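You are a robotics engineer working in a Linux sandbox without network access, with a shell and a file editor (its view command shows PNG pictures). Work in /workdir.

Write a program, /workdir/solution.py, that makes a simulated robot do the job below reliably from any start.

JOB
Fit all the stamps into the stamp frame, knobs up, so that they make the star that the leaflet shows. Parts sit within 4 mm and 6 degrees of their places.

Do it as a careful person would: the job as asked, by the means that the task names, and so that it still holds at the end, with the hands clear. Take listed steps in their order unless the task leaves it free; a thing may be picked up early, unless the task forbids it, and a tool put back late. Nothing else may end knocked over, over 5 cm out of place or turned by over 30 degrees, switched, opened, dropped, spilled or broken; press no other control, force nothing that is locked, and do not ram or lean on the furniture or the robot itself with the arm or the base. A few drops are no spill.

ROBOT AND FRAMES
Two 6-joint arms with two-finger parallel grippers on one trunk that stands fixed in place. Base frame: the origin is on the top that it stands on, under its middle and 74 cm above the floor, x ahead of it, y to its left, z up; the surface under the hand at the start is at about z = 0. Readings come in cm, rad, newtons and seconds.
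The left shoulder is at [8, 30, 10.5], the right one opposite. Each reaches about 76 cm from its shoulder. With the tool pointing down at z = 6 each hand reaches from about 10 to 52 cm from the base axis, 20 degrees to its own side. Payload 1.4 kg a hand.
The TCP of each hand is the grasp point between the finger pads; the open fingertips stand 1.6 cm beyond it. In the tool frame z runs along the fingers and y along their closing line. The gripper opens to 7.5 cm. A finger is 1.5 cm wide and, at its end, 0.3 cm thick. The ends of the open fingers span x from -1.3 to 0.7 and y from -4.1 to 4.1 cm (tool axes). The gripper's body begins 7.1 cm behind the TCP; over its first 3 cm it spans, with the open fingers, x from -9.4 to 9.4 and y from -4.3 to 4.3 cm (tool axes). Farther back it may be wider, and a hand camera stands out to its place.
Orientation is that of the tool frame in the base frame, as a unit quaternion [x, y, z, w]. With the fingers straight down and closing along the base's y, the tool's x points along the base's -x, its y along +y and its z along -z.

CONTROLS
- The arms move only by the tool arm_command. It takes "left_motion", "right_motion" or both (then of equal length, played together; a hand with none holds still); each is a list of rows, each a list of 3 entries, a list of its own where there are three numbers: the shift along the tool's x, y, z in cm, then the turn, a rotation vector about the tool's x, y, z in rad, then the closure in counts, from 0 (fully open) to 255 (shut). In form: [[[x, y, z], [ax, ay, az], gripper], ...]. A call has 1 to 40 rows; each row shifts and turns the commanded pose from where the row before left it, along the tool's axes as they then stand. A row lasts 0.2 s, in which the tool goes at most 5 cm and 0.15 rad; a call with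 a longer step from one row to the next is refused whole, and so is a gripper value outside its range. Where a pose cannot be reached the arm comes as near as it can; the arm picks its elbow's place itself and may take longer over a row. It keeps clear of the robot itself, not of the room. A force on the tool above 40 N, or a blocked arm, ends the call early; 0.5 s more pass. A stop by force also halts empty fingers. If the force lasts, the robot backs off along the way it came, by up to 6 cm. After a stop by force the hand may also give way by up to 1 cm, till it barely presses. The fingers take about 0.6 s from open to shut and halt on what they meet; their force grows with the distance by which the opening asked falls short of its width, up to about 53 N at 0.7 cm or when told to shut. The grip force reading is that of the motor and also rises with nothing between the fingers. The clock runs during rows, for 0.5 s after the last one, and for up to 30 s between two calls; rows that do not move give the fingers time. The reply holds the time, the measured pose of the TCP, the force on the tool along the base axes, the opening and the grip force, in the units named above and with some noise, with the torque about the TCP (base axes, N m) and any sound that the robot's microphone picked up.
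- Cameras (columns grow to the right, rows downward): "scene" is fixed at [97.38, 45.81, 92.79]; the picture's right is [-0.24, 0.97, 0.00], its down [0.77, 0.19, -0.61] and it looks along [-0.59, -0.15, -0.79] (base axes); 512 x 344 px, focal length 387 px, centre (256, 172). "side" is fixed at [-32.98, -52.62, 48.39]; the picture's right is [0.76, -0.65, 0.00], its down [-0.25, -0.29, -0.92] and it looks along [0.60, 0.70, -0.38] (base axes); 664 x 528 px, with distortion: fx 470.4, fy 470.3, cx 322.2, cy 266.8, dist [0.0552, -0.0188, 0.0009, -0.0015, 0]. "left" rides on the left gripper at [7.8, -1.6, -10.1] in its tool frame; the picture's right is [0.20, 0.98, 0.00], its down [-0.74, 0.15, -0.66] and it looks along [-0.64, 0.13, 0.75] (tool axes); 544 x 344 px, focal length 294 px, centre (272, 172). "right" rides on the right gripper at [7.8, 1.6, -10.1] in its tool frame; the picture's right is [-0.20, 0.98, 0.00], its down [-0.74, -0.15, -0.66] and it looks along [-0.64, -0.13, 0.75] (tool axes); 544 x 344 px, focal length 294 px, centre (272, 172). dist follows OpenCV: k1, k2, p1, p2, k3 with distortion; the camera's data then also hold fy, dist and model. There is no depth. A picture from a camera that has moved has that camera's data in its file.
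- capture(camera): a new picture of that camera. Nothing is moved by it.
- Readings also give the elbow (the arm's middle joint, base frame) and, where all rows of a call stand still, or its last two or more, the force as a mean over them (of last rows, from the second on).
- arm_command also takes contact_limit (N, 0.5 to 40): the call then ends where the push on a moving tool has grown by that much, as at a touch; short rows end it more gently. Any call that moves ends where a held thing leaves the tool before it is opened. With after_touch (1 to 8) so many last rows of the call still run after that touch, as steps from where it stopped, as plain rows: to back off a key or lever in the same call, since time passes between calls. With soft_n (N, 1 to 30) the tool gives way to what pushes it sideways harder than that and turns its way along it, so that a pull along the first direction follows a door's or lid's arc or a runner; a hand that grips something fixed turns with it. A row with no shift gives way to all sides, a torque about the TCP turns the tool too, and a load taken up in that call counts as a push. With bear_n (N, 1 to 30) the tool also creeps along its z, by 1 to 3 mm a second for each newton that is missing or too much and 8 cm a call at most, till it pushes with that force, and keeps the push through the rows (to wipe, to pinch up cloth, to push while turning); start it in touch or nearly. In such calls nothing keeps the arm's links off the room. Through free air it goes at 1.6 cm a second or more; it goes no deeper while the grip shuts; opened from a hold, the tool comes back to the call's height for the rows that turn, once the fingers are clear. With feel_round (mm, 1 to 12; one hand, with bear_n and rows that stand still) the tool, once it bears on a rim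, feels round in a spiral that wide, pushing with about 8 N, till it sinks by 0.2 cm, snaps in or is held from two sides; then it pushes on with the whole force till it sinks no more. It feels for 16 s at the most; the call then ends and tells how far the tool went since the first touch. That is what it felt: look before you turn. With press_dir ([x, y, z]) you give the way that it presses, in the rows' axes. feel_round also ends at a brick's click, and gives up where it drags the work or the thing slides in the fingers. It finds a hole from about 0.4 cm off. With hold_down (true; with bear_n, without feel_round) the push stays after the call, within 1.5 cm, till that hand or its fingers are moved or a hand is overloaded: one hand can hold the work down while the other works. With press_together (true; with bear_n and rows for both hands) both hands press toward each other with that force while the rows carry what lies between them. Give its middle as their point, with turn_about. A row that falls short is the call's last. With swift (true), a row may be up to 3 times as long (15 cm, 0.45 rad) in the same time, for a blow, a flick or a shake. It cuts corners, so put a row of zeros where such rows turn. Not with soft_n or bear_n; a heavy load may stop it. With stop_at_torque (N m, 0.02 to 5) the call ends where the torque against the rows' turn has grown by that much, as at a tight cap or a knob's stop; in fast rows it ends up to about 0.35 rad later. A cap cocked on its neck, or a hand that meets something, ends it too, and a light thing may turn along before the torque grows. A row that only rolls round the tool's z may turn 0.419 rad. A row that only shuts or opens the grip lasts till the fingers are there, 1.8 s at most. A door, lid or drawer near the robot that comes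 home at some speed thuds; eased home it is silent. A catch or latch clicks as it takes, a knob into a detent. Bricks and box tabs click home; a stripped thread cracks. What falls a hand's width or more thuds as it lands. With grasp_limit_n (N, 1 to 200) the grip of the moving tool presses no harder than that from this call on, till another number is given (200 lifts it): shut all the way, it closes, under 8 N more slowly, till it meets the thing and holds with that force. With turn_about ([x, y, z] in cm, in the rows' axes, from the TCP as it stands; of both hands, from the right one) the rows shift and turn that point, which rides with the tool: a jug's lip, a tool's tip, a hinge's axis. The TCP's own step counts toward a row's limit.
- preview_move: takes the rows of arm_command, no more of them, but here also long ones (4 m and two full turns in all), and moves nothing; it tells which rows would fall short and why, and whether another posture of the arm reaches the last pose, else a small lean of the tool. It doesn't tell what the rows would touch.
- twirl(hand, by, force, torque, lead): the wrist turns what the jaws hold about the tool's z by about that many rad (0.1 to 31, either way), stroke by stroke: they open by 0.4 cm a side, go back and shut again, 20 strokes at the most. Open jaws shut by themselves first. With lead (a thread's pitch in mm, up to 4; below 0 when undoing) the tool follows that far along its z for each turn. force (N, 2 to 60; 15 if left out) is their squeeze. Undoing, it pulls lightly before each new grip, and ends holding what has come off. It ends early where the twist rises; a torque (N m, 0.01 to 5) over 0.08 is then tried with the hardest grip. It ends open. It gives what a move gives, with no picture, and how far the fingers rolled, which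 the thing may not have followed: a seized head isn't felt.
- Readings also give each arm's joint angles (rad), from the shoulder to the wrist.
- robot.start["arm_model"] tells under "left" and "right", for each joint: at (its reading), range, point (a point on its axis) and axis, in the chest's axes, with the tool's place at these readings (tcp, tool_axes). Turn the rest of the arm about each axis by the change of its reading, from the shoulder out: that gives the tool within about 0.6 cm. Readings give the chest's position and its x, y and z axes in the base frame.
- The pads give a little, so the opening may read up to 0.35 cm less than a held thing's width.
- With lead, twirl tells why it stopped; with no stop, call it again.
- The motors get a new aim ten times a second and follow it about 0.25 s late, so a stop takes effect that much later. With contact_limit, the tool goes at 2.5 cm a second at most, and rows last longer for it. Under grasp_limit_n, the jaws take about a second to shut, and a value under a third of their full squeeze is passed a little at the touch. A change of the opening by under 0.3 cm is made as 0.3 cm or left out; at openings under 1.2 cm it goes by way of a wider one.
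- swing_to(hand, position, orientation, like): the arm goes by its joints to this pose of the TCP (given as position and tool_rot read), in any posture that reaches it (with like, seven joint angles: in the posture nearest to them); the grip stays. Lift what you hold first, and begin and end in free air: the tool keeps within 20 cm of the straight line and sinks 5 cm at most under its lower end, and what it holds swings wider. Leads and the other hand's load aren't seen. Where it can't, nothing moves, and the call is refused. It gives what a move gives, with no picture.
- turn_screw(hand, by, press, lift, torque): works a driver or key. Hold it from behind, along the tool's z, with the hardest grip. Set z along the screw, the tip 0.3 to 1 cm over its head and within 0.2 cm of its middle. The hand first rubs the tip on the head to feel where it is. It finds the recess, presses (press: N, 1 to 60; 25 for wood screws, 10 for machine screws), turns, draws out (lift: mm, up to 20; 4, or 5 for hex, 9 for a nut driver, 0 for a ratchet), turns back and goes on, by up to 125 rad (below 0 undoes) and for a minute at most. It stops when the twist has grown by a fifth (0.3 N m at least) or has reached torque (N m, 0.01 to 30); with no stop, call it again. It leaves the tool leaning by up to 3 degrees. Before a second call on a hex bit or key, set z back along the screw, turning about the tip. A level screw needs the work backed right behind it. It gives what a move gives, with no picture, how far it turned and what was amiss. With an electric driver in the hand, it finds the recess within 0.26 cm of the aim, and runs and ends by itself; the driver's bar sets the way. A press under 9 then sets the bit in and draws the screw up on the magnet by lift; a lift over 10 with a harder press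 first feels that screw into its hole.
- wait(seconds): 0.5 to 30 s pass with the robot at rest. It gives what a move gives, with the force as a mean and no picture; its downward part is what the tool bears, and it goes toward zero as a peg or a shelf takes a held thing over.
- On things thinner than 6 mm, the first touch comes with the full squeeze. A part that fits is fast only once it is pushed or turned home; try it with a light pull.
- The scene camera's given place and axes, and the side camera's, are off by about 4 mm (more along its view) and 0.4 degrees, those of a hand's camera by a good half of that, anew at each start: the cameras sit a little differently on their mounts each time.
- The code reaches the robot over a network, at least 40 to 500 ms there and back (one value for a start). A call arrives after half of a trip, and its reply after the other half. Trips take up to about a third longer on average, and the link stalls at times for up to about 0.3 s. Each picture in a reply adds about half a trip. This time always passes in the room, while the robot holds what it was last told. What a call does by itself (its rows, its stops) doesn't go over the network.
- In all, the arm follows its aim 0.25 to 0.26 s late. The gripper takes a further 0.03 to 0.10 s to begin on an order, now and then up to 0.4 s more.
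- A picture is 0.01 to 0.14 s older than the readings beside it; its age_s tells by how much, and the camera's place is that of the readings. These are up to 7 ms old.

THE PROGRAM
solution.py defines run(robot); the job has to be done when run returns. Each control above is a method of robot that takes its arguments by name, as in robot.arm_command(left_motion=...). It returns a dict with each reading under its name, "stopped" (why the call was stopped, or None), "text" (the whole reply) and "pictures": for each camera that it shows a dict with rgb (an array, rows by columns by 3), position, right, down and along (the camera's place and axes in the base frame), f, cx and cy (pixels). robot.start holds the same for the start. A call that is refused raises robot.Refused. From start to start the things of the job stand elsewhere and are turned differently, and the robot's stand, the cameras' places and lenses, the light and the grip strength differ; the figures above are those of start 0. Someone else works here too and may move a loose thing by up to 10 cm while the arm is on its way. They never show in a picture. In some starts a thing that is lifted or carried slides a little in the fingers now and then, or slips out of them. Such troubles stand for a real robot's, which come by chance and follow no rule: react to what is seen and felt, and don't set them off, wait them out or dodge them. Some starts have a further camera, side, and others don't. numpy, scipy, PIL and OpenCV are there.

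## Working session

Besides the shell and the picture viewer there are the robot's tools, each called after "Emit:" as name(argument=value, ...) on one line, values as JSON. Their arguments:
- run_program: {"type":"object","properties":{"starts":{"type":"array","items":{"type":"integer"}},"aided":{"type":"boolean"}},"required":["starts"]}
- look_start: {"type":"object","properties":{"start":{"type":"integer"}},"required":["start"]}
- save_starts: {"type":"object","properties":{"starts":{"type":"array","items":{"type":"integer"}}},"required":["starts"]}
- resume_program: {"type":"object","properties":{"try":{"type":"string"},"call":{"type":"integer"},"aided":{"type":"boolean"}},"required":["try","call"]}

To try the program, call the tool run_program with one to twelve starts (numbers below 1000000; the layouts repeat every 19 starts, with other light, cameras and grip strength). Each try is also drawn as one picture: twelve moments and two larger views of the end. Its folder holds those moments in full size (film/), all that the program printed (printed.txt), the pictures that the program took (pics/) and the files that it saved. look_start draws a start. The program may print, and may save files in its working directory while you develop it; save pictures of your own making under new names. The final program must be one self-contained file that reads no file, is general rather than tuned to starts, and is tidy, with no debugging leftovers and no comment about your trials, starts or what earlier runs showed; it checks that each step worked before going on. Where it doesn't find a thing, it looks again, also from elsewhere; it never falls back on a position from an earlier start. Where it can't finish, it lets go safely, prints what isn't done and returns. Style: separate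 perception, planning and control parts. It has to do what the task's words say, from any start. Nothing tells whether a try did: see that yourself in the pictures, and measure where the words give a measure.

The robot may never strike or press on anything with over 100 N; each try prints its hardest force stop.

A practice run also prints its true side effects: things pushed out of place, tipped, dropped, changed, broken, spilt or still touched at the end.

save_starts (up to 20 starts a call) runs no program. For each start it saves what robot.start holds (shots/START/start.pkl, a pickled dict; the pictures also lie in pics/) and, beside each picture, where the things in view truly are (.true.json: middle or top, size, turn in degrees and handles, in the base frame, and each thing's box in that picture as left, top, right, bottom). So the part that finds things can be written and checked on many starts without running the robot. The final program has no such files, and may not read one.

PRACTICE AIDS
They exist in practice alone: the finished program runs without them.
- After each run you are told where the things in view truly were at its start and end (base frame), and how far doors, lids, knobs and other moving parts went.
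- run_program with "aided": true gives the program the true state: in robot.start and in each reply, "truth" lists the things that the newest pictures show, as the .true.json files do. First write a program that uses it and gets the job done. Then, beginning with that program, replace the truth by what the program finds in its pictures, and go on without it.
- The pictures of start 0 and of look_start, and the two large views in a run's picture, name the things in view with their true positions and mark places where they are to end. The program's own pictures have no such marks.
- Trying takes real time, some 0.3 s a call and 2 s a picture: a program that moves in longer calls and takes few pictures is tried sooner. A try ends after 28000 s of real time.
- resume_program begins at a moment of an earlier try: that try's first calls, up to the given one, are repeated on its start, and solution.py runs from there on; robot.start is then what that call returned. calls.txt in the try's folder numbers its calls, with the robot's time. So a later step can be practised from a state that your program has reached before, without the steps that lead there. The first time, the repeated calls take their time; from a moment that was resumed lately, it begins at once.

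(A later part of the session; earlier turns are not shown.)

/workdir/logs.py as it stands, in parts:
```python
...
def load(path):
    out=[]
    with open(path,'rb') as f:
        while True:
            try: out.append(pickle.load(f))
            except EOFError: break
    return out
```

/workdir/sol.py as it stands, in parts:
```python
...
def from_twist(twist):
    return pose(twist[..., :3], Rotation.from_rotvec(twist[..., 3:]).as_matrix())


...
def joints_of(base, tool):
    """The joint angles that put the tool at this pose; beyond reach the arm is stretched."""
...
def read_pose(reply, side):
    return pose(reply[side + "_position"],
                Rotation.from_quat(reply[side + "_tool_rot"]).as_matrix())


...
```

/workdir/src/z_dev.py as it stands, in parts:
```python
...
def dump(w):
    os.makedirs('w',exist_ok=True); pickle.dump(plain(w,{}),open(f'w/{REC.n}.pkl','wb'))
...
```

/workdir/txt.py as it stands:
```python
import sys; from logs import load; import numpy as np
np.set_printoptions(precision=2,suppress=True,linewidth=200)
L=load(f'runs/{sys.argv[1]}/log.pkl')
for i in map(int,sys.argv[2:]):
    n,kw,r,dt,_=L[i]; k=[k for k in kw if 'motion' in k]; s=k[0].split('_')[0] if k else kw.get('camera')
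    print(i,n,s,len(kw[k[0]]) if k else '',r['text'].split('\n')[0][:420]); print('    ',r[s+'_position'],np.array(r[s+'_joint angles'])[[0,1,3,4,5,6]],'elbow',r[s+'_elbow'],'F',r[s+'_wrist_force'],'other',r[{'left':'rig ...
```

```bash
cd /workdir; cat > t41.py <<'E'
import sys; from sol import *; from logs import load
np.set_printoptions(precision=1,suppress=True,linewidth=200)
run,a,b=sys.argv[1],int(sys.argv[2]),int(sys.argv[3])
L=load(f'runs/{run}/log.pkl'); S=L[0][2]; cmd={s:read_pose(S,s) for s in('left','right')}; base={s:np.r_[S['arm_model'][s]['point'][0][:2],0] for s in cmd}; last={}
for i,(n,kw,r,dt,_) in enumerate(L[1:b],1):
    if n!='arm_command':
        if i>=a: print(i,'look')
        continue
    for s in cmd:
        rows=kw.get(s+'_motion')
        if not rows: continue
        q0=joints_of(base[s],cmd[s])
        for p,t,g in rows: cmd[s]=cmd[s]@from_twist(np.r_[p,t])
        if r['stopped'] or 'out of reach' in r['text'] or 'would meet' in r['text']: cmd[s]=read_pose(r,s)
        q=joints_of(base[s],read_pose(r,s)); qc=joints_of(base[s],cmd[s])
        if i>=a: print(i,len(rows),'dcmd',1000*(qc-q0),'dq',1000*(q-last.get(s,q)),'lag',1000*(qc-q),r[s+'_position'],r[s+'_wrist_force'])
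        last[s]=q
E
python t41.py 016_start44 307 343; python txt.py 016_start50 377 | cut -c1-600
```

```text
307 look
308 1 dcmd [ -5.6  23.5  16.7 -19.    6.1   7.3] dq [ -3.8   1.4   6.6 -18.5   0.   -0.1] lag [19.5 16.5  5.1 -3.7 -1.4 20.5] [34.83, 3.3, 7.7] [0.9, 1.7, 2.1]
309 1 dcmd [  9.    1.7 -15.   16.   -1.4   1.1] dq [ 2.9  4.1 -1.   5.5 -0.2  2. ] lag [25.6 14.2 -8.9  6.8 -2.5 19.6] [34.86, 3.12, 7.55] [-4.4, -4.3, -2.5]
310 look
311 1 dcmd [-7.7 -4.   2.8  1.5  4.5 11.3] dq [-3.1  0.9 -2.2  1.6  0.3  6.9] lag [21.   9.3 -4.   6.7  1.7 24.1] [34.79, 3.22, 7.57] [0.0, 0.1, 1.4]
312 1 dcmd [9.4 1.9 5.5 0.6 0.7 1.2] dq [ 4.  -0.7  5.  -2.   1.1  4. ] lag [26.4 11.8 -3.4  9.3  1.2 21.3] [34.88, 3.06, 7.47] [2.7, 3.4, 1.9]
313 look
314 1 dcmd [ -8.6   1.6 -11.2   3.    1.5 -10.4] dq [-0.9  1.2 -1.9  5.9  4.7 -1.1] lag [ 18.6  12.2 -12.7   6.4  -2.   12. ] [34.72, 3.06, 7.46] [1.0, 1.8, -0.3]
315 1 dcmd [  6.3   1.5  -1.7  -4.3 -11.7   7.4] dq [ 1.2  1.1 -0.9  0.8 -5.6  1.9] lag [ 23.7  12.6 -13.5   1.3  -8.1  17.6] [34.84, 2.96, 7.44] [-4.0, -3.8, -1.7]
316 1 dcmd [-5.3 -1.7 -0.8 -4.6 12.4 -6.9] dq [-2.2 -1.4 -0.9 -2.7  5.1 -0.1] lag [ 20.6  12.3 -13.4  -0.6  -0.8  10.8] [34.76, 3.15, 7.52] [-3.7, -4.6, -2.1]
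317 1 dcmd [  6.7   3.2  -0.9   8.6 -11.5  -0.2] dq [ 2.3  0.8 -1.6  3.8 -5.4  0.2] lag [ 25.   14.8 -12.8   4.1  -6.9  10.4] [34.87, 2.98, 7.53] [-2.6, -0.8, -0.7]
318 look
319 1 dcmd [-6.7 -1.   0.1 -1.  11.2 -0.3] dq [-0.2  1.1 -0.9  0.5  8.1 -1. ] lag [ 18.5  12.7 -11.8   2.6  -3.8  11.1] [34.76, 3.08, 7.5] [-2.6, -4.3, -1.7]
320 1 dcmd [  5.1  -0.4   1.9  -8.2 -13.4   7.4] dq [ 1.3  5.6 -6.8  0.5 -5.9  3.4] lag [ 22.3   6.7  -3.1  -6.1 -11.3  15.1] [34.98, 3.08, 7.45] [-5.0, -5.5, -2.6]
321 1 dcmd [ -4.8 -16.6  15.5  -1.2  10.6  -8.3] dq [-2.2 -0.  -2.1  1.2  3.7 -1.2] lag [ 19.7 -10.   14.5  -8.5  -4.4   8. ] [34.87, 3.2, 7.5] [2.4, 3.6, 1.2]
322 1 dcmd [  6.6  -1.2   2.5  -1.7 -10.3   0.3] dq [ 1.4 -2.9  4.6 -2.5 -6.1  0.6] lag [24.9 -8.2 12.4 -7.7 -8.6  7.7] [34.97, 3.06, 7.51] [2.4, 1.9, 0.4]
323 look
324 1 dcmd [  0.8  16.2 -45.   35.6   3.4   7.2] dq [  2.2   3.9 -30.   29.9   3.    2.1] lag [23.5  4.  -2.6 -2.1 -8.2 12.8] [35.0, 3.01, 8.1] [-7.0, -7.8, -2.8]
325 look
326 1 dcmd [ -7.9 -14.1  46.3 -37.5   7.9 -13.8] dq [ -4.9  -4.4  38.8 -33.6   0.7 -12.2] lag [20.5 -5.7  4.9 -6.  -1.  11.2] [34.71, 3.09, 7.3] [2.1, 3.3, 1.1]
327 1 dcmd [  8.8   9.9 -22.   15.4  -7.1  11.8] dq [  4.4   4.2 -11.2   9.7  -0.8   4.6] lag [24.9  0.1 -5.9 -0.3 -7.3 18.5] [34.9, 2.97, 7.41] [-3.9, -4.1, -2.8]
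328 1 dcmd [ -8.5 -12.5  17.8 -14.    4.7  -7.4] dq [-1.2 -2.1  1.4 -1.9  3.7  1.1] lag [ 17.6 -10.3  10.5 -12.4  -6.3  10. ] [34.83, 3.06, 7.46] [2.5, 2.9, 1.7]
329 look
330 1 dcmd [ -2.7   1.1 -13.2   0.9  -5.7  -5.7] dq [-4.2  0.5 -9.6  3.1 -3.7 -4.1] lag [ 19.2  -9.7   6.9 -14.6  -8.2   8.3] [34.82, 3.26, 7.69] [2.5, 1.9, -0.1]
331 1 dcmd [ 8.3  0.5 15.6 -2.4  7.9  6.4] dq [ 3.1 -0.6 10.6 -6.5  4.9 -0. ] lag [ 24.3  -8.6  11.8 -10.5  -5.3  14.7] [34.8, 3.15, 7.44] [5.5, 5.1, 2.8]
332 look
333 1 dcmd [ -7.9   4.6 -20.2  14.1 -12.3  -7.9] dq [-2.9 -0.7 -1.5  5.2 -8.1 -2. ] lag [19.3 -3.3 -6.8 -1.6 -9.5  8.9] [34.74, 3.08, 7.51] [-2.5, -3.2, -2.9]
334 1 dcmd [  8.4   8.4   1.4 -12.3  13.    6.6] dq [ 3.   1.4 -2.   0.2  4.5  2.6] lag [ 24.7   3.6  -3.4 -14.2  -0.9  12.9] [34.82, 3.07, 7.5] [-5.7, -6.9, -1.6]
335 1 dcmd [-7.6 -8.5  7.1 -1.3 -9.3 -6.9] dq [-2.   0.6 -2.3 -4.5 -1.2 -0.8] lag [ 19.1  -5.4   6.  -10.9  -9.1   6.8] [34.87, 3.24, 7.54] [2.2, 1.8, 0.4]
336 1 dcmd [ 6.1 -2.2  7.  11.4  5.9  0.1] dq [ 2.5 -1.1  2.3  2.9  0.7 -1.5] lag [22.6 -6.5 10.7 -2.4 -3.9  8.4] [34.86, 3.08, 7.52] [0.6, 1.3, 0.3]
337 look
338 1 dcmd [-6.2  2.4 -4.8 -8.5 -0.8 -2.4] dq [-4.1 -0.1  3.4 -5.5 -0.6  1.5] lag [20.5 -4.   2.5 -5.4 -4.1  4.4] [34.77, 3.23, 7.44] [-0.6, -1.9, -1.3]
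339 1 dcmd [  9.3   1.3 -10.7  12.    0.8  -0.6] dq [ 4.9 -0.2 -2.3  8.7 -1.2 -6.1] lag [24.9 -2.5 -5.9 -2.2 -2.2  9.9] [34.82, 2.96, 7.5] [-5.5, -6.7, -3.2]
340 1 dcmd [ -8.6   1.1   2.8 -13.5   2.8  10.8] dq [-1.5  1.7 -5.  -3.5  5.2  3.4] lag [ 17.7  -3.1   1.9 -12.2  -4.5  17.4] [34.85, 3.21, 7.56] [-1.5, -1.6, -0.5]
341 1 dcmd [  1.5  -6.9  14.    5.7 -12.   -5.3] dq [-0.  -1.8  3.9 -1.2 -6.2 -2.2] lag [ 19.3  -8.3  12.   -5.4 -10.4  14.3] [34.88, 3.1, 7.54] [2.0, 3.2, 0.3]
342 look
377 arm_command left 4 t: 572.3
     [21.76, 37.83, 4.03] [-0.43 -0.26  2.38  0.91  1.57 -0.12] elbow [1.59, 28.0, 35.99] F [0.2, 0.4, 2.3] other [18.28, -57.36, 26.83]
```

```bash
cd /workdir; export OMP_NUM_THREADS=1; cat > t42.py <<'E'
import sys,glob,pickle,os; from sol import *; from logs import load
np.set_printoptions(precision=1,suppress=True,linewidth=200)
def series(run):
    f=f'cache/ser_{run}.pkl'
    if os.path.exists(f): return pickle.load(open(f,'rb'))
    L=load(f'runs/{run}/log.pkl'); S=L[0][2]; cmd={s:read_pose(S,s) for s in('left','right')}; base={s:np.r_[S['arm_model'][s]['point'][0][:2],0] for s in cmd}; out={s:[] for s in cmd}
    for i,(n,kw,r,dt,_) in enumerate(L[1:],1):
        if n!='arm_command': continue
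        for s in cmd:
            rows=kw.get(s+'_motion')
            if not rows: continue
            for p,t,g in rows: cmd[s]=cmd[s]@from_twist(np.r_[p,t])
            if r['stopped'] or 'out of reach' in r['text'] or 'would meet' in r['text']: cmd[s]=read_pose(r,s)
            out[s].append((i,len(rows),1000*joints_of(base[s],cmd[s]),1000*joints_of(base[s],read_pose(r,s)),r[s+'_position'],rows[-1][2]))
    pickle.dump(out,open(f,'wb')); return out
if __name__=='__main__':
  for d in sorted(glob.glob('runs/01[46]*')):
    run=d[5:]; o=series(run); s=max(o,key=lambda s:len(o[s])); o=o[s]
    c=np.array([x[2] for x in o]); q=np.array([x[3] for x in o]); n=np.array([x[1] for x in o]); lag=c-q; dq=np.diff(q,axis=0,prepend=q[:1]); F=[];R=[]
    for j in range(6):
        k=np.flatnonzero((n[1:]==1)&(dq[1:,j]*dq[:-1,j]<0)&(abs(dq[1:,j])>1.5)&(abs(dq[:-1,j])>1.5)&(abs(dq[1:,j])<10))+1
        v=(lag[k,j]-lag[k-1,j])/2*np.sign(dq[k,j]); F.append(np.median(v)); R.append(np.std(v))
    print(run,s,np.array(F),np.array(R),(n==1).sum())
E
timeout 550 python t42.py
```

```text
014_start21 right [1.9 5.5 3.1 2.9 2.5 2.2] [1.  3.4 3.5 2.5 1.7 1.2] 186
014_start22 left [1.5 6.3 6.7 3.7 2.8 1.9] [1.3 3.3 2.8 2.4 2.  1.6] 138
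014_start23 right [2.1 5.8 7.3 3.8 2.6 2.2] [1.4 2.2 2.9 1.8 2.1 2. ] 168
014_start46 right [1.7 5.1 7.1 4.2 2.7 2.2] [1.3 2.4 3.  1.8 1.9 1.8] 134
014_start49 right [1.8 6.  5.3 2.3 2.7 2.7] [1.1 3.2 2.1 2.6 2.  1.4] 191
014_start54 right [1.9 6.3 5.3 3.7 3.2 2.5] [1.  3.4 3.  2.3 1.3 2.1] 186
016_start38 left [2.  7.3 6.3 3.5 2.2 2.6] [1.4 3.6 2.8 2.7 1.7 1.8] 192
016_start39 left [2.  5.5 6.  2.5 2.9 2.5] [0.9 3.1 3.9 2.5 1.9 1.5] 198
016_start40 right [1.9 5.7 6.7 3.7 2.8 2.2] [1.5 2.9 3.8 2.2 2.1 1.8] 172
016_start41 left [1.8 6.6 5.7 4.1 3.  2.4] [0.9 3.1 3.  1.8 2.  1.5] 185
016_start42 right [1.5 5.7 8.1 4.1 1.6 2.4] [1.5 3.  2.  2.4 2.4 2.1] 143
016_start43 left [1.8 6.7 3.3 3.6 3.  2.4] [1.1 4.1 4.1 2.  2.  1.7] 180
016_start44 left [1.6 5.6 7.  4.4 2.6 2.5] [ 0.9  2.2 11.4  1.8  1.8  1.4] 110
016_start45 left [1.9 5.6 4.9 3.1 3.3 2.2] [1.1 3.4 3.  2.  1.5 1.2] 182
016_start47 left [1.9 6.  5.9 2.4 2.7 2.3] [1.1 2.8 3.5 2.4 1.8 1.5] 169
016_start48 right [1.6 7.1 5.  3.1 3.  2.8] [1.3 3.2 3.9 2.6 1.5 1.5] 175
016_start50 right [1.6 8.2 4.6 3.6 3.2 2.5] [1.1 2.6 4.4 2.5 1.3 1.4] 137
016_start51 right [1.7 6.5 4.1 3.4 2.6 2.2] [1.  2.7 3.2 2.6 1.7 1.3] 189
```

```bash
cd /workdir; ls; wc -l src/*.py solution.py; cat build.py; ls runs | tail -20
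```

```text
build.py
c1.txt
c2.txt
cache
cal.py
cal0.pkl
cal1.pkl
cal2.pkl
cal2.py
common.py
e1.py
e1.txt
e2.py
e2.txt
e3.py
e4.py
e5.py
e6.py
e7.py
e8.py
ed.py
ends.py
ev.py
fa.pkl
fa.txt
fb.pkl
fb.txt
fit0.py
fr1.py
fr2.pkl
fr2.py
fr3.py
ft.py
kin0.py
lift.py
logs.py
mk.py
mock.py
mont.py
o1.txt
o2.txt
o3.txt
o30.txt
o34.txt
o35.txt
ov.py
p1.py
p2.py
p3.py
pics
pl.py
rec.py
rp.py
runs
shots
slip.py
sol.py
solution.py
solution_dev_old.py
src
src_bak_016
src_bak_ctx3
src_bak_ctx4
start0
syn.py
t1.py
t10.py
t11.py
t12.py
t13.py
t14.py
t15.py
t16.py
t17.py
t18.py
t19.py
t2.py
t20.py
t21.py
t22.py
t23.py
t24.py
t25.py
t26.py
t27.py
t28.py
t29.py
t3.py
t30.py
t31.py
t32.py
t33.py
t34.py
t35.py
t36.py
t37.py
t38.py
t39.py
t4.py
t40.py
t41.py
t42.py
t4b.py
t5.py
t6.py
t7.py
t8.py
t9.py
tr.sh
tv.sh
txt.py
v
var.py
viz.py
wc.py
zm.py
   140 src/a_geometry.py
   151 src/b_things.py
    93 src/c_robot.py
   290 src/d_pictures.py
   575 src/e_world.py
   233 src/f_paths.py
   327 src/g_moves.py
   461 src/h_control.py
    96 src/z_dev.py
    30 src/z_steps.py
  2369 solution.py
  4765 total
import glob,sys
src=''.join(open(f).read() for f in sorted(glob.glob('/workdir/src/[a-y]_*.py'))).rstrip()+'\n'
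open('/workdir/sol.py','w').write(src)
if len(sys.argv)>1:
    open('/workdir/solution.py','w').write(src+('\n\n'+open('/workdir/src/z_'+sys.argv[1]+'.py').read()+'\n'.join(sys.argv[2:])+'\n' if sys.argv[1]!='final' else ''))
014_start23
014_start46
014_start49
014_start54
015_start1011
015_start1012
015_start1013
015_start1014
016_start38
016_start39
016_start40
016_start41
016_start42
016_start43
016_start44
016_start45
016_start47
016_start48
016_start50
016_start51
```

```bash
cd /workdir; cat src/a_geometry.py src/b_things.py src/c_robot.py
```

```text
"""Fits the 17 stamps into the stamp frame so that they make the star of the leaflet.

Perception fits models of the frame, the stamps and the leaflet to the hand cameras' pictures
and calibrates the arms from the same fits. Planning chooses arms, grips and free paths.
Control carries each stamp to its place under the camera's watch and checks the result.
Lengths are in cm, angles in rad, poses are 4 x 4 matrices in the base frame.
"""
import collections
import functools
import itertools
from dataclasses import dataclass, replace

import cv2
import numpy as np
from scipy.spatial.transform import Rotation

# ======================================================================================
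# Geometry
# ======================================================================================

X, Y, Z = AXES = np.eye(3)
QUARTER = np.pi / 2


def norm(vectors):
    return np.linalg.norm(vectors, axis=-1)


def unit(vectors):
    return vectors / np.maximum(norm(vectors), 1e-9)[..., None]


def stack(*columns):
    return np.stack(np.broadcast_arrays(*columns), -1).astype(float)


def skew(v):
    return np.array([[0, -v[2], v[1]], [v[2], 0, -v[0]], [-v[1], v[0], 0]])


def about(axis, angle):
    """Rotation matrices about one axis, for an angle or an array of angles."""
    angle, k = np.asarray(angle, float)[..., None, None], skew(axis)
    return AXES + np.sin(angle) * k + (1 - np.cos(angle)) * (k @ k)


def pose(position=(0, 0, 0), rotation=AXES):
    position = np.asarray(position, float)
    T = np.zeros(np.broadcast_shapes(position.shape[:-1], rotation.shape[:-2]) + (4, 4))
    T[..., :3, :3], T[..., :3, 3], T[..., 3, 3] = rotation, position, 1
    return T


def level_pose(x, y, yaw, z=0.0):
    return pose(stack(x, y, z), about(Z, yaw))


def inverse(T):
    back = np.swapaxes(T[..., :3, :3], -1, -2)
    return pose(-(back @ T[..., :3, 3:])[..., 0], back)


def apply(T, points):
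    """Points (n, 3) as placed by a pose or by each of an array of poses."""
    return points @ np.swapaxes(T[..., :3, :3], -1, -2) + T[..., None, :3, 3]


def from_twist(twist):
    return pose(twist[..., :3], Rotation.from_rotvec(twist[..., 3:]).as_matrix())


def to_twist(T):
    return np.concatenate([T[..., :3, 3], Rotation.from_matrix(T[..., :3, :3]).as_rotvec()], -1)


def adjoint(T):
    R = T[:3, :3]
    return np.block([[R, skew(T[:3, 3]) @ R], [0 * R, R]])


def yaw_of(T):
    return np.arctan2(T[1, 0] - T[0, 1], T[0, 0] + T[1, 1])


def slope_of(T):
    return np.arccos(np.clip(T[2, 2], -1, 1))


def square(side):
    return np.array([[-1, -1], [1, -1], [1, 1], [-1, 1]]) * side / 2


def triangle(height):
    """A right-angled triangle about its centroid, the right angle toward +y."""
    return np.array([[-1, -1 / 3], [1, -1 / 3], [0, 2 / 3]]) * height


def circle(radius, count=10):
    angle = np.arange(count) * 2 * np.pi / count
    return radius * stack(np.cos(angle), np.sin(angle))


def at_height(outline, z):
    return stack(outline[:, 0], outline[:, 1], z)


def prism(outline, bottom, top):
    """A convex solid as 12 planes (outward normal, offset), from a counter-clockwise outline."""
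    sides = np.roll(outline, -1, 0) - outline
    normals = unit(stack(sides[:, 1], -sides[:, 0], 0))
    planes = np.vstack([np.c_[normals, (normals[:, :2] * outline).sum(1)],
                        [0, 0, 1, top], [0, 0, -1, -bottom]])
    return np.resize(planes, (12, 4))


def box(x, y, z):
    return prism(np.array([[x[0], y[0]], [x[1], y[0]], [x[1], y[1]], [x[0], y[1]]], float), *z)


def move_solids(T, solids, growth=0.0):
    normals = solids[..., :3] @ T[:3, :3].T
    return np.concatenate([normals, (solids[..., 3] + normals @ T[:3, 3] + growth)[..., None]], -1)


def distance_to(solids, points):
    """A lower bound of each point's distance from the nearest solid, negative inside one."""
    heights = points @ solids[..., :3].reshape(-1, 3).T - solids[..., 3].ravel()
    return heights.reshape(points.shape[:-1] + solids.shape[:2]).max(-1).min(-1)


def in_sight(eye, points, solids):
    """Which of the points can be seen from the eye past the solids."""
    room = solids[..., 3] - solids[..., :3] @ eye
    rate = np.tensordot(points - eye, solids[..., :3], (1, 2))
    crossing = room / np.where(np.abs(rate) < 1e-9, 1e-9, rate)
    enters = np.where(rate < -1e-9, crossing, 0).max(-1)
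    leaves = np.where(rate < -1e-9, 1, crossing).min(-1)
    return ~(enters < np.minimum(leaves, 1)).any(-1)


# ======================================================================================
# The things of the job
# ======================================================================================

PITCH = 5.08                      # the star is drawn on a grid of 4 x 4 such cells
PAD, PLATE, NECK, KNOB_TOP = 0.33, 1.6, 2.2, 4.0     # how high the parts of a stamp reach
KNOB_RADIUS, KNOB_MIDDLE = 0.74, 3.05
FRAME_OUTER, FRAME_MOUTH, FRAME_INNER = 23.24, 20.72, 20.43
FRAME_FOOT, FRAME_FLOOR, FRAME_RIM = 0.36, 1.6, 2.52
LEAFLET_WIDTH, LEAFLET_HEIGHT, LEAFLET_LEAN = 42.0, 29.7, np.radians(30)
PLAN_MIDDLE, PLAN_SIDE = np.array([14.95, 6.5]), 9.2    # the leaflet's view from above
ORDER = ("blue", "white", "red", "teal", "yellow")      # the leaflet's steps


@dataclass(eq=False)
class Shape:
    """What a thing looks like and what room it takes, in its own frame."""
    name: str
    edges: np.ndarray             # samples (n, 3, 3): point, tangent, way faced times its trust
    patches: dict                 # colour -> points on the thing that show it
    solids: np.ndarray
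    around: np.ndarray = None     # points beside the thing
    bulk: np.ndarray = None       # what the fingers keep their margin from
    outline: np.ndarray = None    # a stamp's plate
    turns: int = 1                # it looks the same in so many turns about z
    underside: np.ndarray = None  # a stamp's edges as they are seen from below

    @property
    def radius(self):
        return norm(self.edges[:, 0, :2]).max()

    @property
    def like_turns(self):
        return level_pose(0, 0, 2 * np.pi * np.arange(self.turns) / self.turns)

    @property
    def is_stamp(self):
        return self.outline is not None


def plate_corners(shape, placed):
    return apply(placed, at_height(shape.outline, 0))


def tumbled(placed):
    return slope_of(placed) > 0.45


def edge_samples(corners, step, facing=None, closed=True, trust=1.0):
    """Samples along a polygon's sides; without facing, each faces outward."""
    samples = []
    for a, b in zip(corners, np.roll(corners, -1, 0) if closed else corners[1:]):
        count, along = max(1, round(norm(b - a) / step)), unit(b - a)
        faces = trust * (np.cross(along, Z) if facing is None else facing)
        samples += [(a + (b - a) * (k + 0.5) / count, along, faces) for k in range(count)]
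    return np.array(samples)


def stamp_shape(colour, outline, turns):
    """The edge between the plate's top and a side in view is blurred by a chamfer and a label."""
    size = norm(outline).max()
    uprights = [(np.r_[corner - 0.06 * unit(corner), z], Z, unit(np.r_[corner, 0]))
                for corner in outline for z in (0.7, 1.0, 1.3)]
    foot = edge_samples(at_height(outline, PAD), size / 10, trust=0.5)
    edges = np.vstack([edge_samples(at_height(outline[::-1], PLATE), size / 10),
                       edge_samples(at_height(outline, PLATE + 0.03), size / 10, trust=0.15), foot, uprights,
                       edge_samples(at_height(circle(0.66, 12)[::-1], KNOB_TOP), 1),
                       edge_samples(at_height(circle(0.42), PLATE), 1)])
    underside = np.vstack([edge_samples(at_height(outline, PLATE), size / 10), foot, uprights,
                           edge_samples(at_height(outline * (1 - 0.25 / size), 0), size / 10, -Z),
                           edge_samples(at_height(circle(0.62, 12), KNOB_TOP - 0.05), 1)])
    face = np.vstack([edge_samples(at_height(outline * scale, PLATE), size / 4)[:, 0]
                      for scale in (0.82, 0.62)])
    rim = edge_samples(at_height(outline, (PAD + PLATE) / 2), size / 3)
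    knob = prism(circle(KNOB_RADIUS + 0.04), NECK, KNOB_TOP)
    solids, bulk = (np.array([prism(outline, PAD, top), knob]) for top in (PLATE, PLATE - 0.3))
    around = rim[:, 0] + 1.1 * rim[:, 2]
    return Shape(colour, edges, {colour: face}, solids, around, bulk, outline, turns, underside)


def frame_shape():
    outer, inner = FRAME_OUTER / 2, FRAME_INNER / 2
    edges = np.vstack([edge_samples(at_height(square(FRAME_OUTER), FRAME_RIM), 0.7, Z),
                       edge_samples(at_height(square(FRAME_OUTER), FRAME_FOOT), 1.0),
                       edge_samples(at_height(square(FRAME_MOUTH), FRAME_RIM), 1.0, Z),
                       edge_samples(at_height(square(FRAME_INNER)[::-1], FRAME_FLOOR), 1.5)])
    wall = box((inner + 0.15, outer), (-outer, outer), (FRAME_FOOT, FRAME_RIM))
    solids = [move_solids(level_pose(0, 0, k * QUARTER), wall) for k in range(4)]
    solids.append(prism(square(FRAME_OUTER), FRAME_FOOT, FRAME_FLOOR))
    rim = edge_samples(at_height(square(outer + inner), FRAME_RIM), 1.5)[:, 0]
    around = edge_samples(at_height(square(FRAME_OUTER + 4), 1.4), 2.0)[:, 0]
    return Shape("frame", edges, {"wood": rim}, np.array(solids), around, np.array(solids), turns=4)


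def on_leaflet(points):
    """From cm right of the leaflet's middle and up from its foot into the leaflet's frame."""
    right, up = np.asarray(points, float).T
    return stack(up * np.sin(LEAFLET_LEAN), -right, up * np.cos(LEAFLET_LEAN) + 0.3)


def leaflet_shape():
    half, scale = LEAFLET_WIDTH / 2, PLAN_SIDE / FRAME_OUTER
    front = np.array([-np.cos(LEAFLET_LEAN), 0, np.sin(LEAFLET_LEAN)])
    sketch = np.array([[0.0, 4.63], [7.5, 3.27], [9.36, 9.75], [1.84, 10.95]])
    sketches = [sketch + shift for shift in ((0, 0), (-9.7, -1.4), (-19.9, -1.4))]
    border = [[-half, 14], [-half, 0], [half, 0], [half, 14]]
    drawings = [square(PLAN_SIDE) + PLAN_MIDDLE] + sketches
    edges = np.vstack([edge_samples(on_leaflet(border), 1.5, front, closed=False)] +
                      [edge_samples(on_leaflet(lines), 1.0, front) for lines in drawings])
    middles = [PLAN_MIDDLE, sketches[0].mean(0) + [0, 0.3], sketches[1].mean(0) + [0, 1.2]]
    patches = {"yellow": on_leaflet(np.vstack([square(1.6) + middle for middle in middles])),
               "blue": on_leaflet(np.vstack([square(1.2) + corner + PLAN_MIDDLE
                                             for corner in square(3 * PITCH * scale)]))}
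    top = on_leaflet([[0, LEAFLET_HEIGHT]])[0]
    solid = box((0, top[0] + 2), (-half, half), (0, top[2]))
    solid[-1] = np.r_[front, 0]
    return Shape("leaflet", edges, patches, solid[None])


STAMPS = {"blue": stamp_shape("blue", square(4.99), 4),
          "white": stamp_shape("white", triangle(4.97), 1),
          "red": stamp_shape("red", triangle(3.48), 1),
          "teal": stamp_shape("teal", triangle(3.48), 1),
          "yellow": stamp_shape("yellow", square(10.07), 4)}
FRAME, LEAFLET = frame_shape(), leaflet_shape()


@dataclass(eq=False)
class Place:
    """A stamp's place, as poses in the frame."""
    colour: str
    nominal: np.ndarray
    target: np.ndarray            # a little toward the rim, which leaves room for later stamps


def star_places(red_on_right=True):
    """The 17 places in the leaflet's order. Right is as seen from the middle toward a wall."""
    def place(colour, side, x, y, yaw, outward):
        return Place(colour, *(level_pose(0, 0, side * QUARTER) @
                               level_pose(x * PITCH + dx, y * PITCH + dy, yaw, FRAME_FLOOR)
                               for dx, dy in ((0, 0), outward)))

    places = [place("yellow", 0, 0, 0, 0, (0, 0))]
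    for side in range(4):
        places.append(place("blue", side, 1.5, 1.5, 0, (0.1, 0.1)))
        places.append(place("white", side, 0, 5 / 3, np.pi, (0, 0.11)))
        for colour, s in (("red", 1), ("teal", -1)) if red_on_right else (("red", -1), ("teal", 1)):
            places.append(place(colour, side, s * 2 / 3, 4 / 3, np.pi + s * np.pi / 4, (s * 0.07, 0.17)))
    return sorted(places, key=lambda p: ORDER.index(p.colour))


# ======================================================================================
# The robot's build
# ======================================================================================

SHOULDER, UPPER_ARM, FOREARM, WRIST_LINK, ELBOW_BEND = (2.0, 10.5), 26.4, 25.22, 7.4, 0.24
WRIST = np.array([[-4.44, 0, -16.6]])        # where the last two axes meet, in the tool frame
DOWN = np.diag([-1.0, 1, -1])                # fingers down, camera on the side of the robot
FULL_OPENING = 7.5
# A finger's cross-sections from its tip up: z, x of its back, x of its front, thickness.
FINGER = np.array([[1.57, -0.02, 0.69, 0.15], [1.26, -0.69, 0.7, 0.2], [-0.03, -1.79, 0.72, 0.42],
                   [-1.49, -2.76, 0.75, 0.67], [-4.73, -4.9, 0.82, 1.95], [-6.6, -8.5, 0.9, 2.6],
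                   [-9.0, -8.5, 0.9, 2.6]])


def chain(base, q):
    """The tool's pose and a point and the direction of each joint's axis, for joint angles q."""
    heading = about(Z, -q[..., 0])
    out, sideways = heading[..., 0], heading[..., 1]
    pitch = np.cumsum(q[..., 1:4], -1)
    points = [base + 0 * out, base + SHOULDER[0] * out + SHOULDER[1] * Z]
    for length, angle in ((UPPER_ARM, pitch[..., :1]), (FOREARM, pitch[..., 1:2] - ELBOW_BEND),
                          (WRIST_LINK, pitch[..., 2:])):
        points.append(points[-1] + length * (np.sin(angle) * out + np.cos(angle) * Z))
    wrist = heading @ about(Y, pitch[..., 2] - np.pi)
    tool = wrist @ about(X, q[..., 4] - QUARTER) @ about(Z, q[..., 5]) @ DOWN
    axes = [0 * out - Z, sideways, sideways, sideways, wrist[..., 0], -tool[..., 2]]
    return (pose(points[-1] - tool @ WRIST[0], tool),
            np.stack(points + points[-1:], -2), np.stack(axes, -2))


def joints_of(base, tool):
    """The joint angles that put the tool at this pose; beyond reach the arm is stretched."""
    wrist = apply(tool, WRIST)[..., 0, :] - base
    azimuth = np.arctan2(wrist[..., 1], wrist[..., 0])
    M = about(Z, -azimuth) @ tool[..., :3, :3] @ DOWN
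    pitch = np.pi + np.arctan2(M[..., 0, 2], M[..., 2, 2])
    out = norm(wrist[..., :2]) - WRIST_LINK * np.sin(pitch) - SHOULDER[0]
    up = wrist[..., 2] - WRIST_LINK * np.cos(pitch) - SHOULDER[1]
    bend = np.arccos(np.clip((out ** 2 + up ** 2 - UPPER_ARM ** 2 - FOREARM ** 2)
                             / (2 * UPPER_ARM * FOREARM), -1, 1))
    shoulder = np.arctan2(out, up) - np.arctan2(FOREARM * np.sin(bend),
                                                UPPER_ARM + FOREARM * np.cos(bend))
    return stack(-azimuth, shoulder, bend + ELBOW_BEND, pitch - shoulder - bend - ELBOW_BEND,
                 QUARTER - np.arcsin(np.clip(M[..., 1, 2], -1, 1)),
                 np.arctan2(M[..., 1, 0], M[..., 1, 1]))


def tool_pose(position, heading, tilt=0.0):
    """Fingers down and closing level, then tilted so that they point along the heading."""
    return pose(position, about(Z, heading) @ about(Y, -tilt) @ DOWN)


def squared(grip):
    """The tool's pose in a stamp's frame once the closing pads have stood the knob up between them."""
    on_knob = abs(grip[2, 1]) < 0.7
    turn = about(unit(np.cross(Z, grip[:3, 1])), np.arcsin(on_knob * grip[2, 1]))
    return pose(KNOB_MIDDLE * Z, turn) @ pose(-KNOB_MIDDLE * Z) @ grip


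def read_pose(reply, side):
    return pose(reply[side + "_position"],
                Rotation.from_quat(reply[side + "_tool_rot"]).as_matrix())


def finger_corners(opening, sign):
    """Corners (section, corner, 3) of one finger: inner back, inner front, outer front and back."""
    z, back, front, thickness = FINGER.T
    inner, outer = sign * opening / 2, sign * (opening / 2 + thickness)
    return np.stack([stack(back, inner, z), stack(front, inner, z),
                     stack(front, outer, z), stack(back, outer, z)], 1)


def fingers_shape(opening):
    """The fingers' outline as the hand's camera sees it."""
    edges = []
    for sign in (1, -1):
        corners = finger_corners(opening, sign)
        line = np.vstack([corners[3::-1, 0], corners[:5, 2]])
        edges.append(edge_samples(line, 0.25, X, closed=False))
    return Shape("fingers", np.vstack(edges), {}, np.zeros((0, 12, 4)))


def hand_hulls(opening):
    """Convex point sets, in the tool frame, that cover what the hand hides from its camera."""
    rail = (-9, 0.8), (-5, 5), (-7.4, -9)
    carriage = (-9, 0.8), (opening / 2 - 3.9, opening / 2 + 3), (-6.65, -9)
    hulls = [np.array(list(itertools.product(*extent))) for extent in (rail, carriage)]
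    for sign in (1, -1):
        corners = finger_corners(opening, sign)
        hulls += [corners[k:k + 2].reshape(-1, 3) for k in range(len(corners) - 1)]
    return hulls
```

```bash
cd /workdir; cat src/d_pictures.py
```

```text
# ======================================================================================
# Perception: pictures and the fitting of shapes to them
# ======================================================================================

DIRECTIONS = 12                   # edges are sorted into so many directions
# Hue (degrees in the plane of log R/G and log B/G), its spread, and the least saturation.
HUES = {"blue": (122, 30, 0.2), "teal": (183, 25, 0.3), "red": (-2, 17, 0.3),
        "yellow": (-82, 15, 0.4), "wood": (-35, 17, 0.18)}


def ramp(values, low, high):
    return np.clip((values - low) / (high - low), 0, 1)


def camera_pose(shot):
    axes = np.array([shot["right"], shot["down"], shot["along"]]).T
    return pose(shot["position"], Rotation.from_matrix(axes).as_matrix())


class Picture:
    """One picture of a hand's camera, with the maps that the fitting reads."""

    def __init__(self, shot):
        rgb = cv2.GaussianBlur(shot["rgb"].astype(np.float32), (0, 0), 0.6)
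        self.focal, self.centre = shot["f"], np.array([shot["cx"], shot["cy"]]) - 0.5
        self.size = np.array(rgb.shape[1::-1])
        self.lab = cv2.cvtColor(rgb / 255, cv2.COLOR_RGB2Lab)
        self.colours = self.colour_maps(rgb)
        self.noise, self.texture, self.edge_distance = self.edge_maps()
        self.clear = np.pad(np.ones(self.size[::-1] - 6, np.uint8), 3)

    @staticmethod
    def colour_maps(rgb):
        level = np.log(rgb + 12)
        a, b = level[..., 0] - level[..., 1], level[..., 2] - level[..., 1]
        hue, saturation = np.degrees(np.arctan2(b, a)), np.hypot(a, b)
        maps = {name: ramp(np.abs((hue - middle + 180) % 360 - 180), 1.4 * spread, 0.7 * spread)
                * ramp(saturation, 0.7 * least, 1.3 * least)
                for name, (middle, spread, least) in HUES.items()}
        maps["white"] = ramp(saturation, 0.4, 0.2) * ramp(rgb.max(2), 45, 80)
        return maps

    def edge_maps(self):
        """The grain, how busy each spot is, and the distance to an edge of each direction."""
        gx, gy = cv2.Sobel(self.lab, -1, 1, 0) / 8, cv2.Sobel(self.lab, -1, 0, 1) / 8
        xx, yy, xy = (cv2.GaussianBlur(np.einsum("ijk,ijk->ij", a, b), (0, 0), 0.7)
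                      for a, b in ((gx, gx), (gy, gy), (gx, gy)))
        angle, strength = np.arctan2(2 * xy, xx - yy) / 2, np.sqrt(np.hypot(xx - yy, 2 * xy))
        noise = max(0.35, float(np.median(strength)))
        v, u = np.indices(strength.shape, np.float32)
        dx, dy = np.cos(angle), np.sin(angle)
        crest = strength > 3 * noise
        for s in (1, -1):
            crest &= strength >= cv2.remap(strength, u + s * dx, v + s * dy, cv2.INTER_LINEAR)
        bins = np.where(crest, np.floor(angle / np.pi * DIRECTIONS) % DIRECTIONS, -1)
        distance = [cv2.distanceTransform(((bins != k) & (bins != (k - 1) % DIRECTIONS))
                                          .astype(np.uint8), cv2.DIST_L2, 3)
                    for k in range(DIRECTIONS)]
        return noise, cv2.blur(crest.astype(np.float32), (21, 21)), np.array(distance)

    def cover(self, hulls, clear=0):
        """Rules out (or in) the pixels behind convex point sets, given in the camera's frame."""
        for hull in hulls:
            outline = cv2.convexHull(np.round(self.pixels(hull)).astype(np.int32))
            cv2.fillConvexPoly(self.clear, outline, clear)
            cv2.polylines(self.clear, [outline], True, clear, 9)

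    def pixels(self, points):
        return self.centre + self.focal * points[..., :2] / np.maximum(points[..., 2:], 0.05)

    def cells(self, points):
        """Array indices of the pixels that show these points of the camera's frame."""
        uv = np.clip(self.pixels(points) + 0.5, 0, self.size - 1).astype(int)
        return uv[..., 1], uv[..., 0]

    def shows(self, points):
        return self.clear[self.cells(points)] > 0

    def share(self, colour, points, unseen=0.0):
        """How much of the points (..., n, 3) shows the colour."""
        cells = self.cells(points)
        return np.where(self.clear[cells], self.colours[colour][cells], unseen).mean(-1)

    def edge_gap(self, points, normals):
        """How many pixels each point lies from an edge that runs across its normal."""
        bins = np.round(np.arctan2(normals[..., 1], normals[..., 0]) / np.pi * DIRECTIONS)
        return self.edge_distance[(bins.astype(int) % DIRECTIONS, *self.cells(points))]

    def nearest_edges(self, pixels, normals, spread):
        """Along each normal: how far off the likeliest edge lies, and how clear it is (0 to 1)."""
        steps = np.arange(-7, 7.1, 0.5)
        line = pixels[:, None] + steps[:, None] * normals[:, None]
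        aside = normals[:, None, ::-1] * [1.5, -1.5]
        profile = sum(cv2.remap(self.lab, (line + k * aside).astype(np.float32), None,
                                cv2.INTER_CUBIC, borderMode=cv2.BORDER_REPLICATE)
                      for k in (-1, 0, 1)) / 3
        slope = norm(profile[:, 2:] - profile[:, :-2])
        before, here, after = slope[:, :-2], slope[:, 1:-1], slope[:, 2:]
        offset = steps[2:-2] + (before - after) / np.minimum(before - 2 * here + after, -1e-6) / 4
        peak = (here >= before) & (here >= after)
        merit = peak * here / (here + 10 * self.noise) * np.exp(-(steps[2:-2] / spread) ** 2 / 2)
        best = np.arange(len(pixels)), merit.argmax(1)
        clarity = here[best] ** 2 / (here[best] ** 2 + (3 * self.noise) ** 2)
        return np.where(peak[best], offset[best], 0), clarity * peak[best]


@dataclass
class Fit:
    """A shape fitted to a picture, as a twist in its own frame from where it was expected."""
    twist: np.ndarray
    information: np.ndarray       # what the edges alone say about the twist
    pull: np.ndarray              # that information times the twist that they ask for
    seen: float                   # the share of its outline that is in view
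    matched: float                # the share of that which lies on edges of the picture
    knob: float                   # the same for a stamp's knob alone
    colour: float                 # the share of its patches in view that have their colour
    surprise: float               # how far the twist is from the expected, in deviations
    doubt: float                  # how many pixels off it could have been expected

    @property
    def convincing(self):
        """The wider the search and the poorer the colour (as in glare), the more must match."""
        needed = 0.55 + 0.13 * ramp(self.doubt, 2, 8) + 0.12 * ramp(self.colour, 0.5, 0.2)
        return self.matched > needed and self.surprise < 6

    def merit(self, expected):
        """For choosing among the ways in which a stamp may lie; flat or on a side is the likeliest."""
        stable = abs(np.sin(2 * slope_of(expected @ from_twist(self.twist)))) < 0.17
        return (self.matched + 0.3 * self.knob) * self.seen ** 0.2 + 0.1 * stable

    def identifies(self, shape):
        """Whether it tells the thing from others: a stamp by its colour, a white one by its knob too."""
        if not shape.is_stamp:
            return self.convincing
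        return self.convincing and self.colour > 0.35 and (shape.name != "white" or self.knob > 0.35)


def facing_edges(shape, eye):
    """The edge samples that face an eye given in the shape's frame, a knob's outline included."""
    edges = shape.underside if shape.is_stamp and eye[2] < PLATE / 2 else shape.edges
    edges = edges[((eye - edges[:, 0]) * edges[:, 2]).sum(1) > 0]
    if shape.is_stamp and norm(eye[:2]) > 0.3 * abs(eye[2]):
        aside = (KNOB_RADIUS - 0.05) * unit(np.cross(eye, Z))
        edges = np.vstack([edges, [(s * aside + z * Z, Z, 0.5 * unit(eye))
                                   for s in (1, -1) for z in (2.8, 3.2, 3.6)]])
    return edges


def as_seen(shape, eye):
    """A stamp's shape with only what an eye in its frame sees of it, the knob given more weight."""
    edges, solids = facing_edges(shape, eye), shape.solids - [0, 0, 0, 0.09]
    edges = edges[(edges[:, 0, 2] > NECK) | (np.arange(len(edges)) % 2 == 0)]
    sides = [shape.outline + share * (np.roll(shape.outline, 1, 0) - shape.outline) for share in (0.2, 0.5, 0.8)]
    points = np.vstack([shape.patches[shape.name], at_height(np.vstack(sides), 1.0)])
    shown = in_sight(eye, np.vstack([edges[:, 0], points]), solids)
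    points = points[shown[len(edges):]]
    return replace(shape, edges=edges[shown[:len(edges)]], around=None,
                   patches={shape.name: points} if len(points) else {})


def likeness(picture, shape, edges, poses, tolerance):
    """How well the shape at each pose (in the camera's frame) agrees with the picture."""
    rotations = np.swapaxes(poses[:, :3, :3], 1, 2)
    points, tangents = apply(poses, edges[:, 0]), edges[:, 1] @ rotations
    along = tangents[..., :2] * points[..., 2:] - points[..., :2] * tangents[..., 2:]
    reach = 1.5 + tolerance * picture.focal / np.maximum(points[..., 2], 1)
    near = np.maximum(0, 1 - picture.edge_gap(points, along[..., ::-1] * [1, -1]) / reach)
    facing = ((edges[:, 2] @ rotations) * points).sum(-1) < 0
    score = (np.where(picture.shows(points), near, 0.35) * facing).sum(1) / (facing.sum(1) + 1e-9)
    for colour, patch in shape.patches.items():
        score += 0.6 * picture.share(colour, apply(poses, patch), 0.4) / len(shape.patches)
        if shape.around is not None:
            score -= 0.3 * picture.share(colour, apply(poses, shape.around), 0.3)
    return score


def edge_rates(picture, placed, edges):
    """Pixels and normals of the edge samples, and how a twist of the shape moves them across."""
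    points, tangents = apply(placed, edges[:, 0]), edges[:, 1] @ placed[:3, :3].T
    along = unit(tangents[:, :2] * points[:, 2:] - points[:, :2] * tangents[:, 2:])
    normals = along[:, ::-1] * [1, -1]
    across = np.c_[normals, -(normals * points[:, :2]).sum(1) / points[:, 2]]
    across = (across * picture.focal / points[:, 2:]) @ placed[:3, :3]
    return picture.pixels(points), normals, np.c_[across, np.cross(edges[:, 0], across)]


def rough_twist(picture, shape, edges, expected, covariance, rates, doubt):
    """Scatters twists over the uncertainty, then again and again closer round the best of them."""
    random = np.random.default_rng(0)
    prior, stiffness = np.linalg.inv(covariance), rates.T @ rates / len(rates)
    size = apply(expected, edges[:, 0])[:, 2].mean() / picture.focal
    edges, best, spread = edges[::max(1, len(edges) // 45)], np.zeros((1, 6)), 1.5 * covariance
    for pixels in np.geomspace(doubt, 1, 3 + int(1.3 * np.log2(doubt))):
        scatter = random.standard_normal((int(min(150 + 20 * pixels, 600)), 6))
        twists = np.vstack([best, np.resize(best, scatter.shape) + scatter @ np.linalg.cholesky(spread).T])
        score = likeness(picture, shape, edges, expected @ from_twist(twists), 0.7 * pixels * size)
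        best = twists[np.argsort(0.002 * ((twists @ prior) * twists).sum(1) - score)[:len(twists) // 20]]
        spread = np.linalg.inv(3 * prior + stiffness / (0.3 * pixels) ** 2)
    return best[0]


def fit_shape(picture, shape, expected, covariance, blockers):
    """Fits a shape expected at a pose in the camera's frame; None if too little of it shows."""
    def in_view(placed, points, own):
        points = apply(placed, points)
        shown = picture.shows(points)
        solids = np.vstack([blockers, move_solids(placed, shape.solids, -own)])
        shown[shown] = in_sight(np.zeros(3), points[shown], solids)
        return shown

    def view(twist):
        placed = expected @ from_twist(twist)
        edges = facing_edges(shape, inverse(placed)[:3, 3])
        return placed, edges[in_view(placed, edges[:, 0], 0.09)], len(edges)

    twist, prior = np.zeros(6), np.linalg.inv(covariance)
    placed, edges, total = view(twist)
    if len(edges) < 12:
        return None
    rates = edge_rates(picture, placed, edges)[2]
    doubt = np.sqrt(((rates @ covariance) * rates).sum(1).mean())
    if doubt > 2:
        twist = rough_twist(picture, shape, edges, expected, covariance, rates, doubt)
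    for step, spread in enumerate(np.minimum([2.5, 2.5, 2, 1.5, 1.2], 1 + doubt)):
        if step % 2 == 0:
            placed, edges, total = view(twist)
            if len(edges) < 12:
                return None
        pixels, normals, rates = edge_rates(picture, expected @ from_twist(twist), edges)
        offsets, clarity = picture.nearest_edges(pixels, normals, spread)
        wanted = offsets + rates @ twist
        for _ in range(3):
            misses = wanted - rates @ twist
            weights = clarity * norm(edges[:, 2]) / (1 + (misses / (0.6 * spread)) ** 2)
            information, pull = rates.T @ (rates * weights[:, None]), rates.T @ (weights * wanted)
            twist = np.linalg.solve(information + prior, pull)
    placed = expected @ from_twist(twist)
    shades = [picture.colours[colour][picture.cells(apply(placed, patch))][in_view(placed, patch, 0.2)]
              for colour, patch in shape.patches.items()]
    shades = np.concatenate(shades + [[0.5]])
    matched = ramp(picture.edge_gap(apply(placed, edges[:, 0]), normals), 2.5, 1.5)
    matched *= ramp(np.abs(misses), 2.0, 1.0)
    knob = np.append(matched[edges[:, 0, 2] > NECK], 0.5)
    return Fit(twist, information, pull, len(edges) / total, matched.mean(), knob.mean(), shades.mean(),
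               np.sqrt(twist @ prior @ twist), doubt)


def likely_poses(picture, camera, shape, spots, stances, count, bunched=False):
    """The best few poses of a shape, among these stances at these spots, no two of them alike.

    At bunched spots a stance looks alike, so that what it hides of itself can be left out."""
    if not len(spots):
        return []
    to_camera, scores = inverse(camera) @ pose(spots), []
    for stance in stances:
        seen = as_seen(shape, (camera[:3, 3] - spots.mean(0) - stance[:3, 3]) @ stance[:3, :3]) if bunched else shape
        edges = seen.edges[::max(1, len(seen.edges) // 75)]
        scores.append(likeness(picture, seen, edges, to_camera @ stance, 0.4 + shape.radius / 20))
    scores = np.array(scores)
    found = []
    while len(found) < count and scores.max() > 0.7:
        k, spot = np.unravel_index(scores.argmax(), scores.shape)
        found.append(pose(spots[spot]) @ stances[k])
        turns = (stances[k] @ shape.like_turns)[:, :3, :3]
        alike = np.einsum("aij,bij->ab", stances[:, :3, :3], turns).max(1) > 2.85
        scores[np.ix_(alike, norm(spots - spots[spot]) < 3)] = 0
    return found


def level_stances(shape):
    """The ways in which a thing may stand on the table."""
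    if shape is LEAFLET:
        return level_pose(0, 0, np.radians(np.arange(-12, 13, 4)))
    return level_pose(0, 0, np.radians(np.arange(0, 360 / shape.turns, 10 if shape.radius < 6 else 5)))


def fallen_stances(shape):
    """The ways in which a dropped stamp may lie on a level ground: leaning, on a side, or on its knob."""
    rotations = [about(Z, heading) @ about(X, slope) @ about(Z, yaw - heading)
                 for slope, count in ((0, 1), (0.35, 6), (0.75, 10), (1.15, 14))
                 for heading in np.arange(count) * 2 * np.pi / count
                 for yaw in np.radians(np.arange(0, 360 / shape.turns, 18))]
    for outward, inradius in zip(shape.solids[0, :3, :3], shape.solids[0, :3 // shape.turns or 1, 3]):
        knob_down = np.arctan2(inradius - KNOB_RADIUS, KNOB_TOP - PLATE)
        rotations += [about(Z, heading) @ about(np.cross(Z, outward), QUARTER + more)
                      for more in (0, knob_down) for heading in np.radians(np.arange(0, 360, 10))]
    stances = pose((0, 0, 0), np.array(rotations)) @ pose(-Z)
    return pose(-apply(stances, shape.edges[:, 0])[..., 2].min(1)[:, None] * Z) @ stances
```

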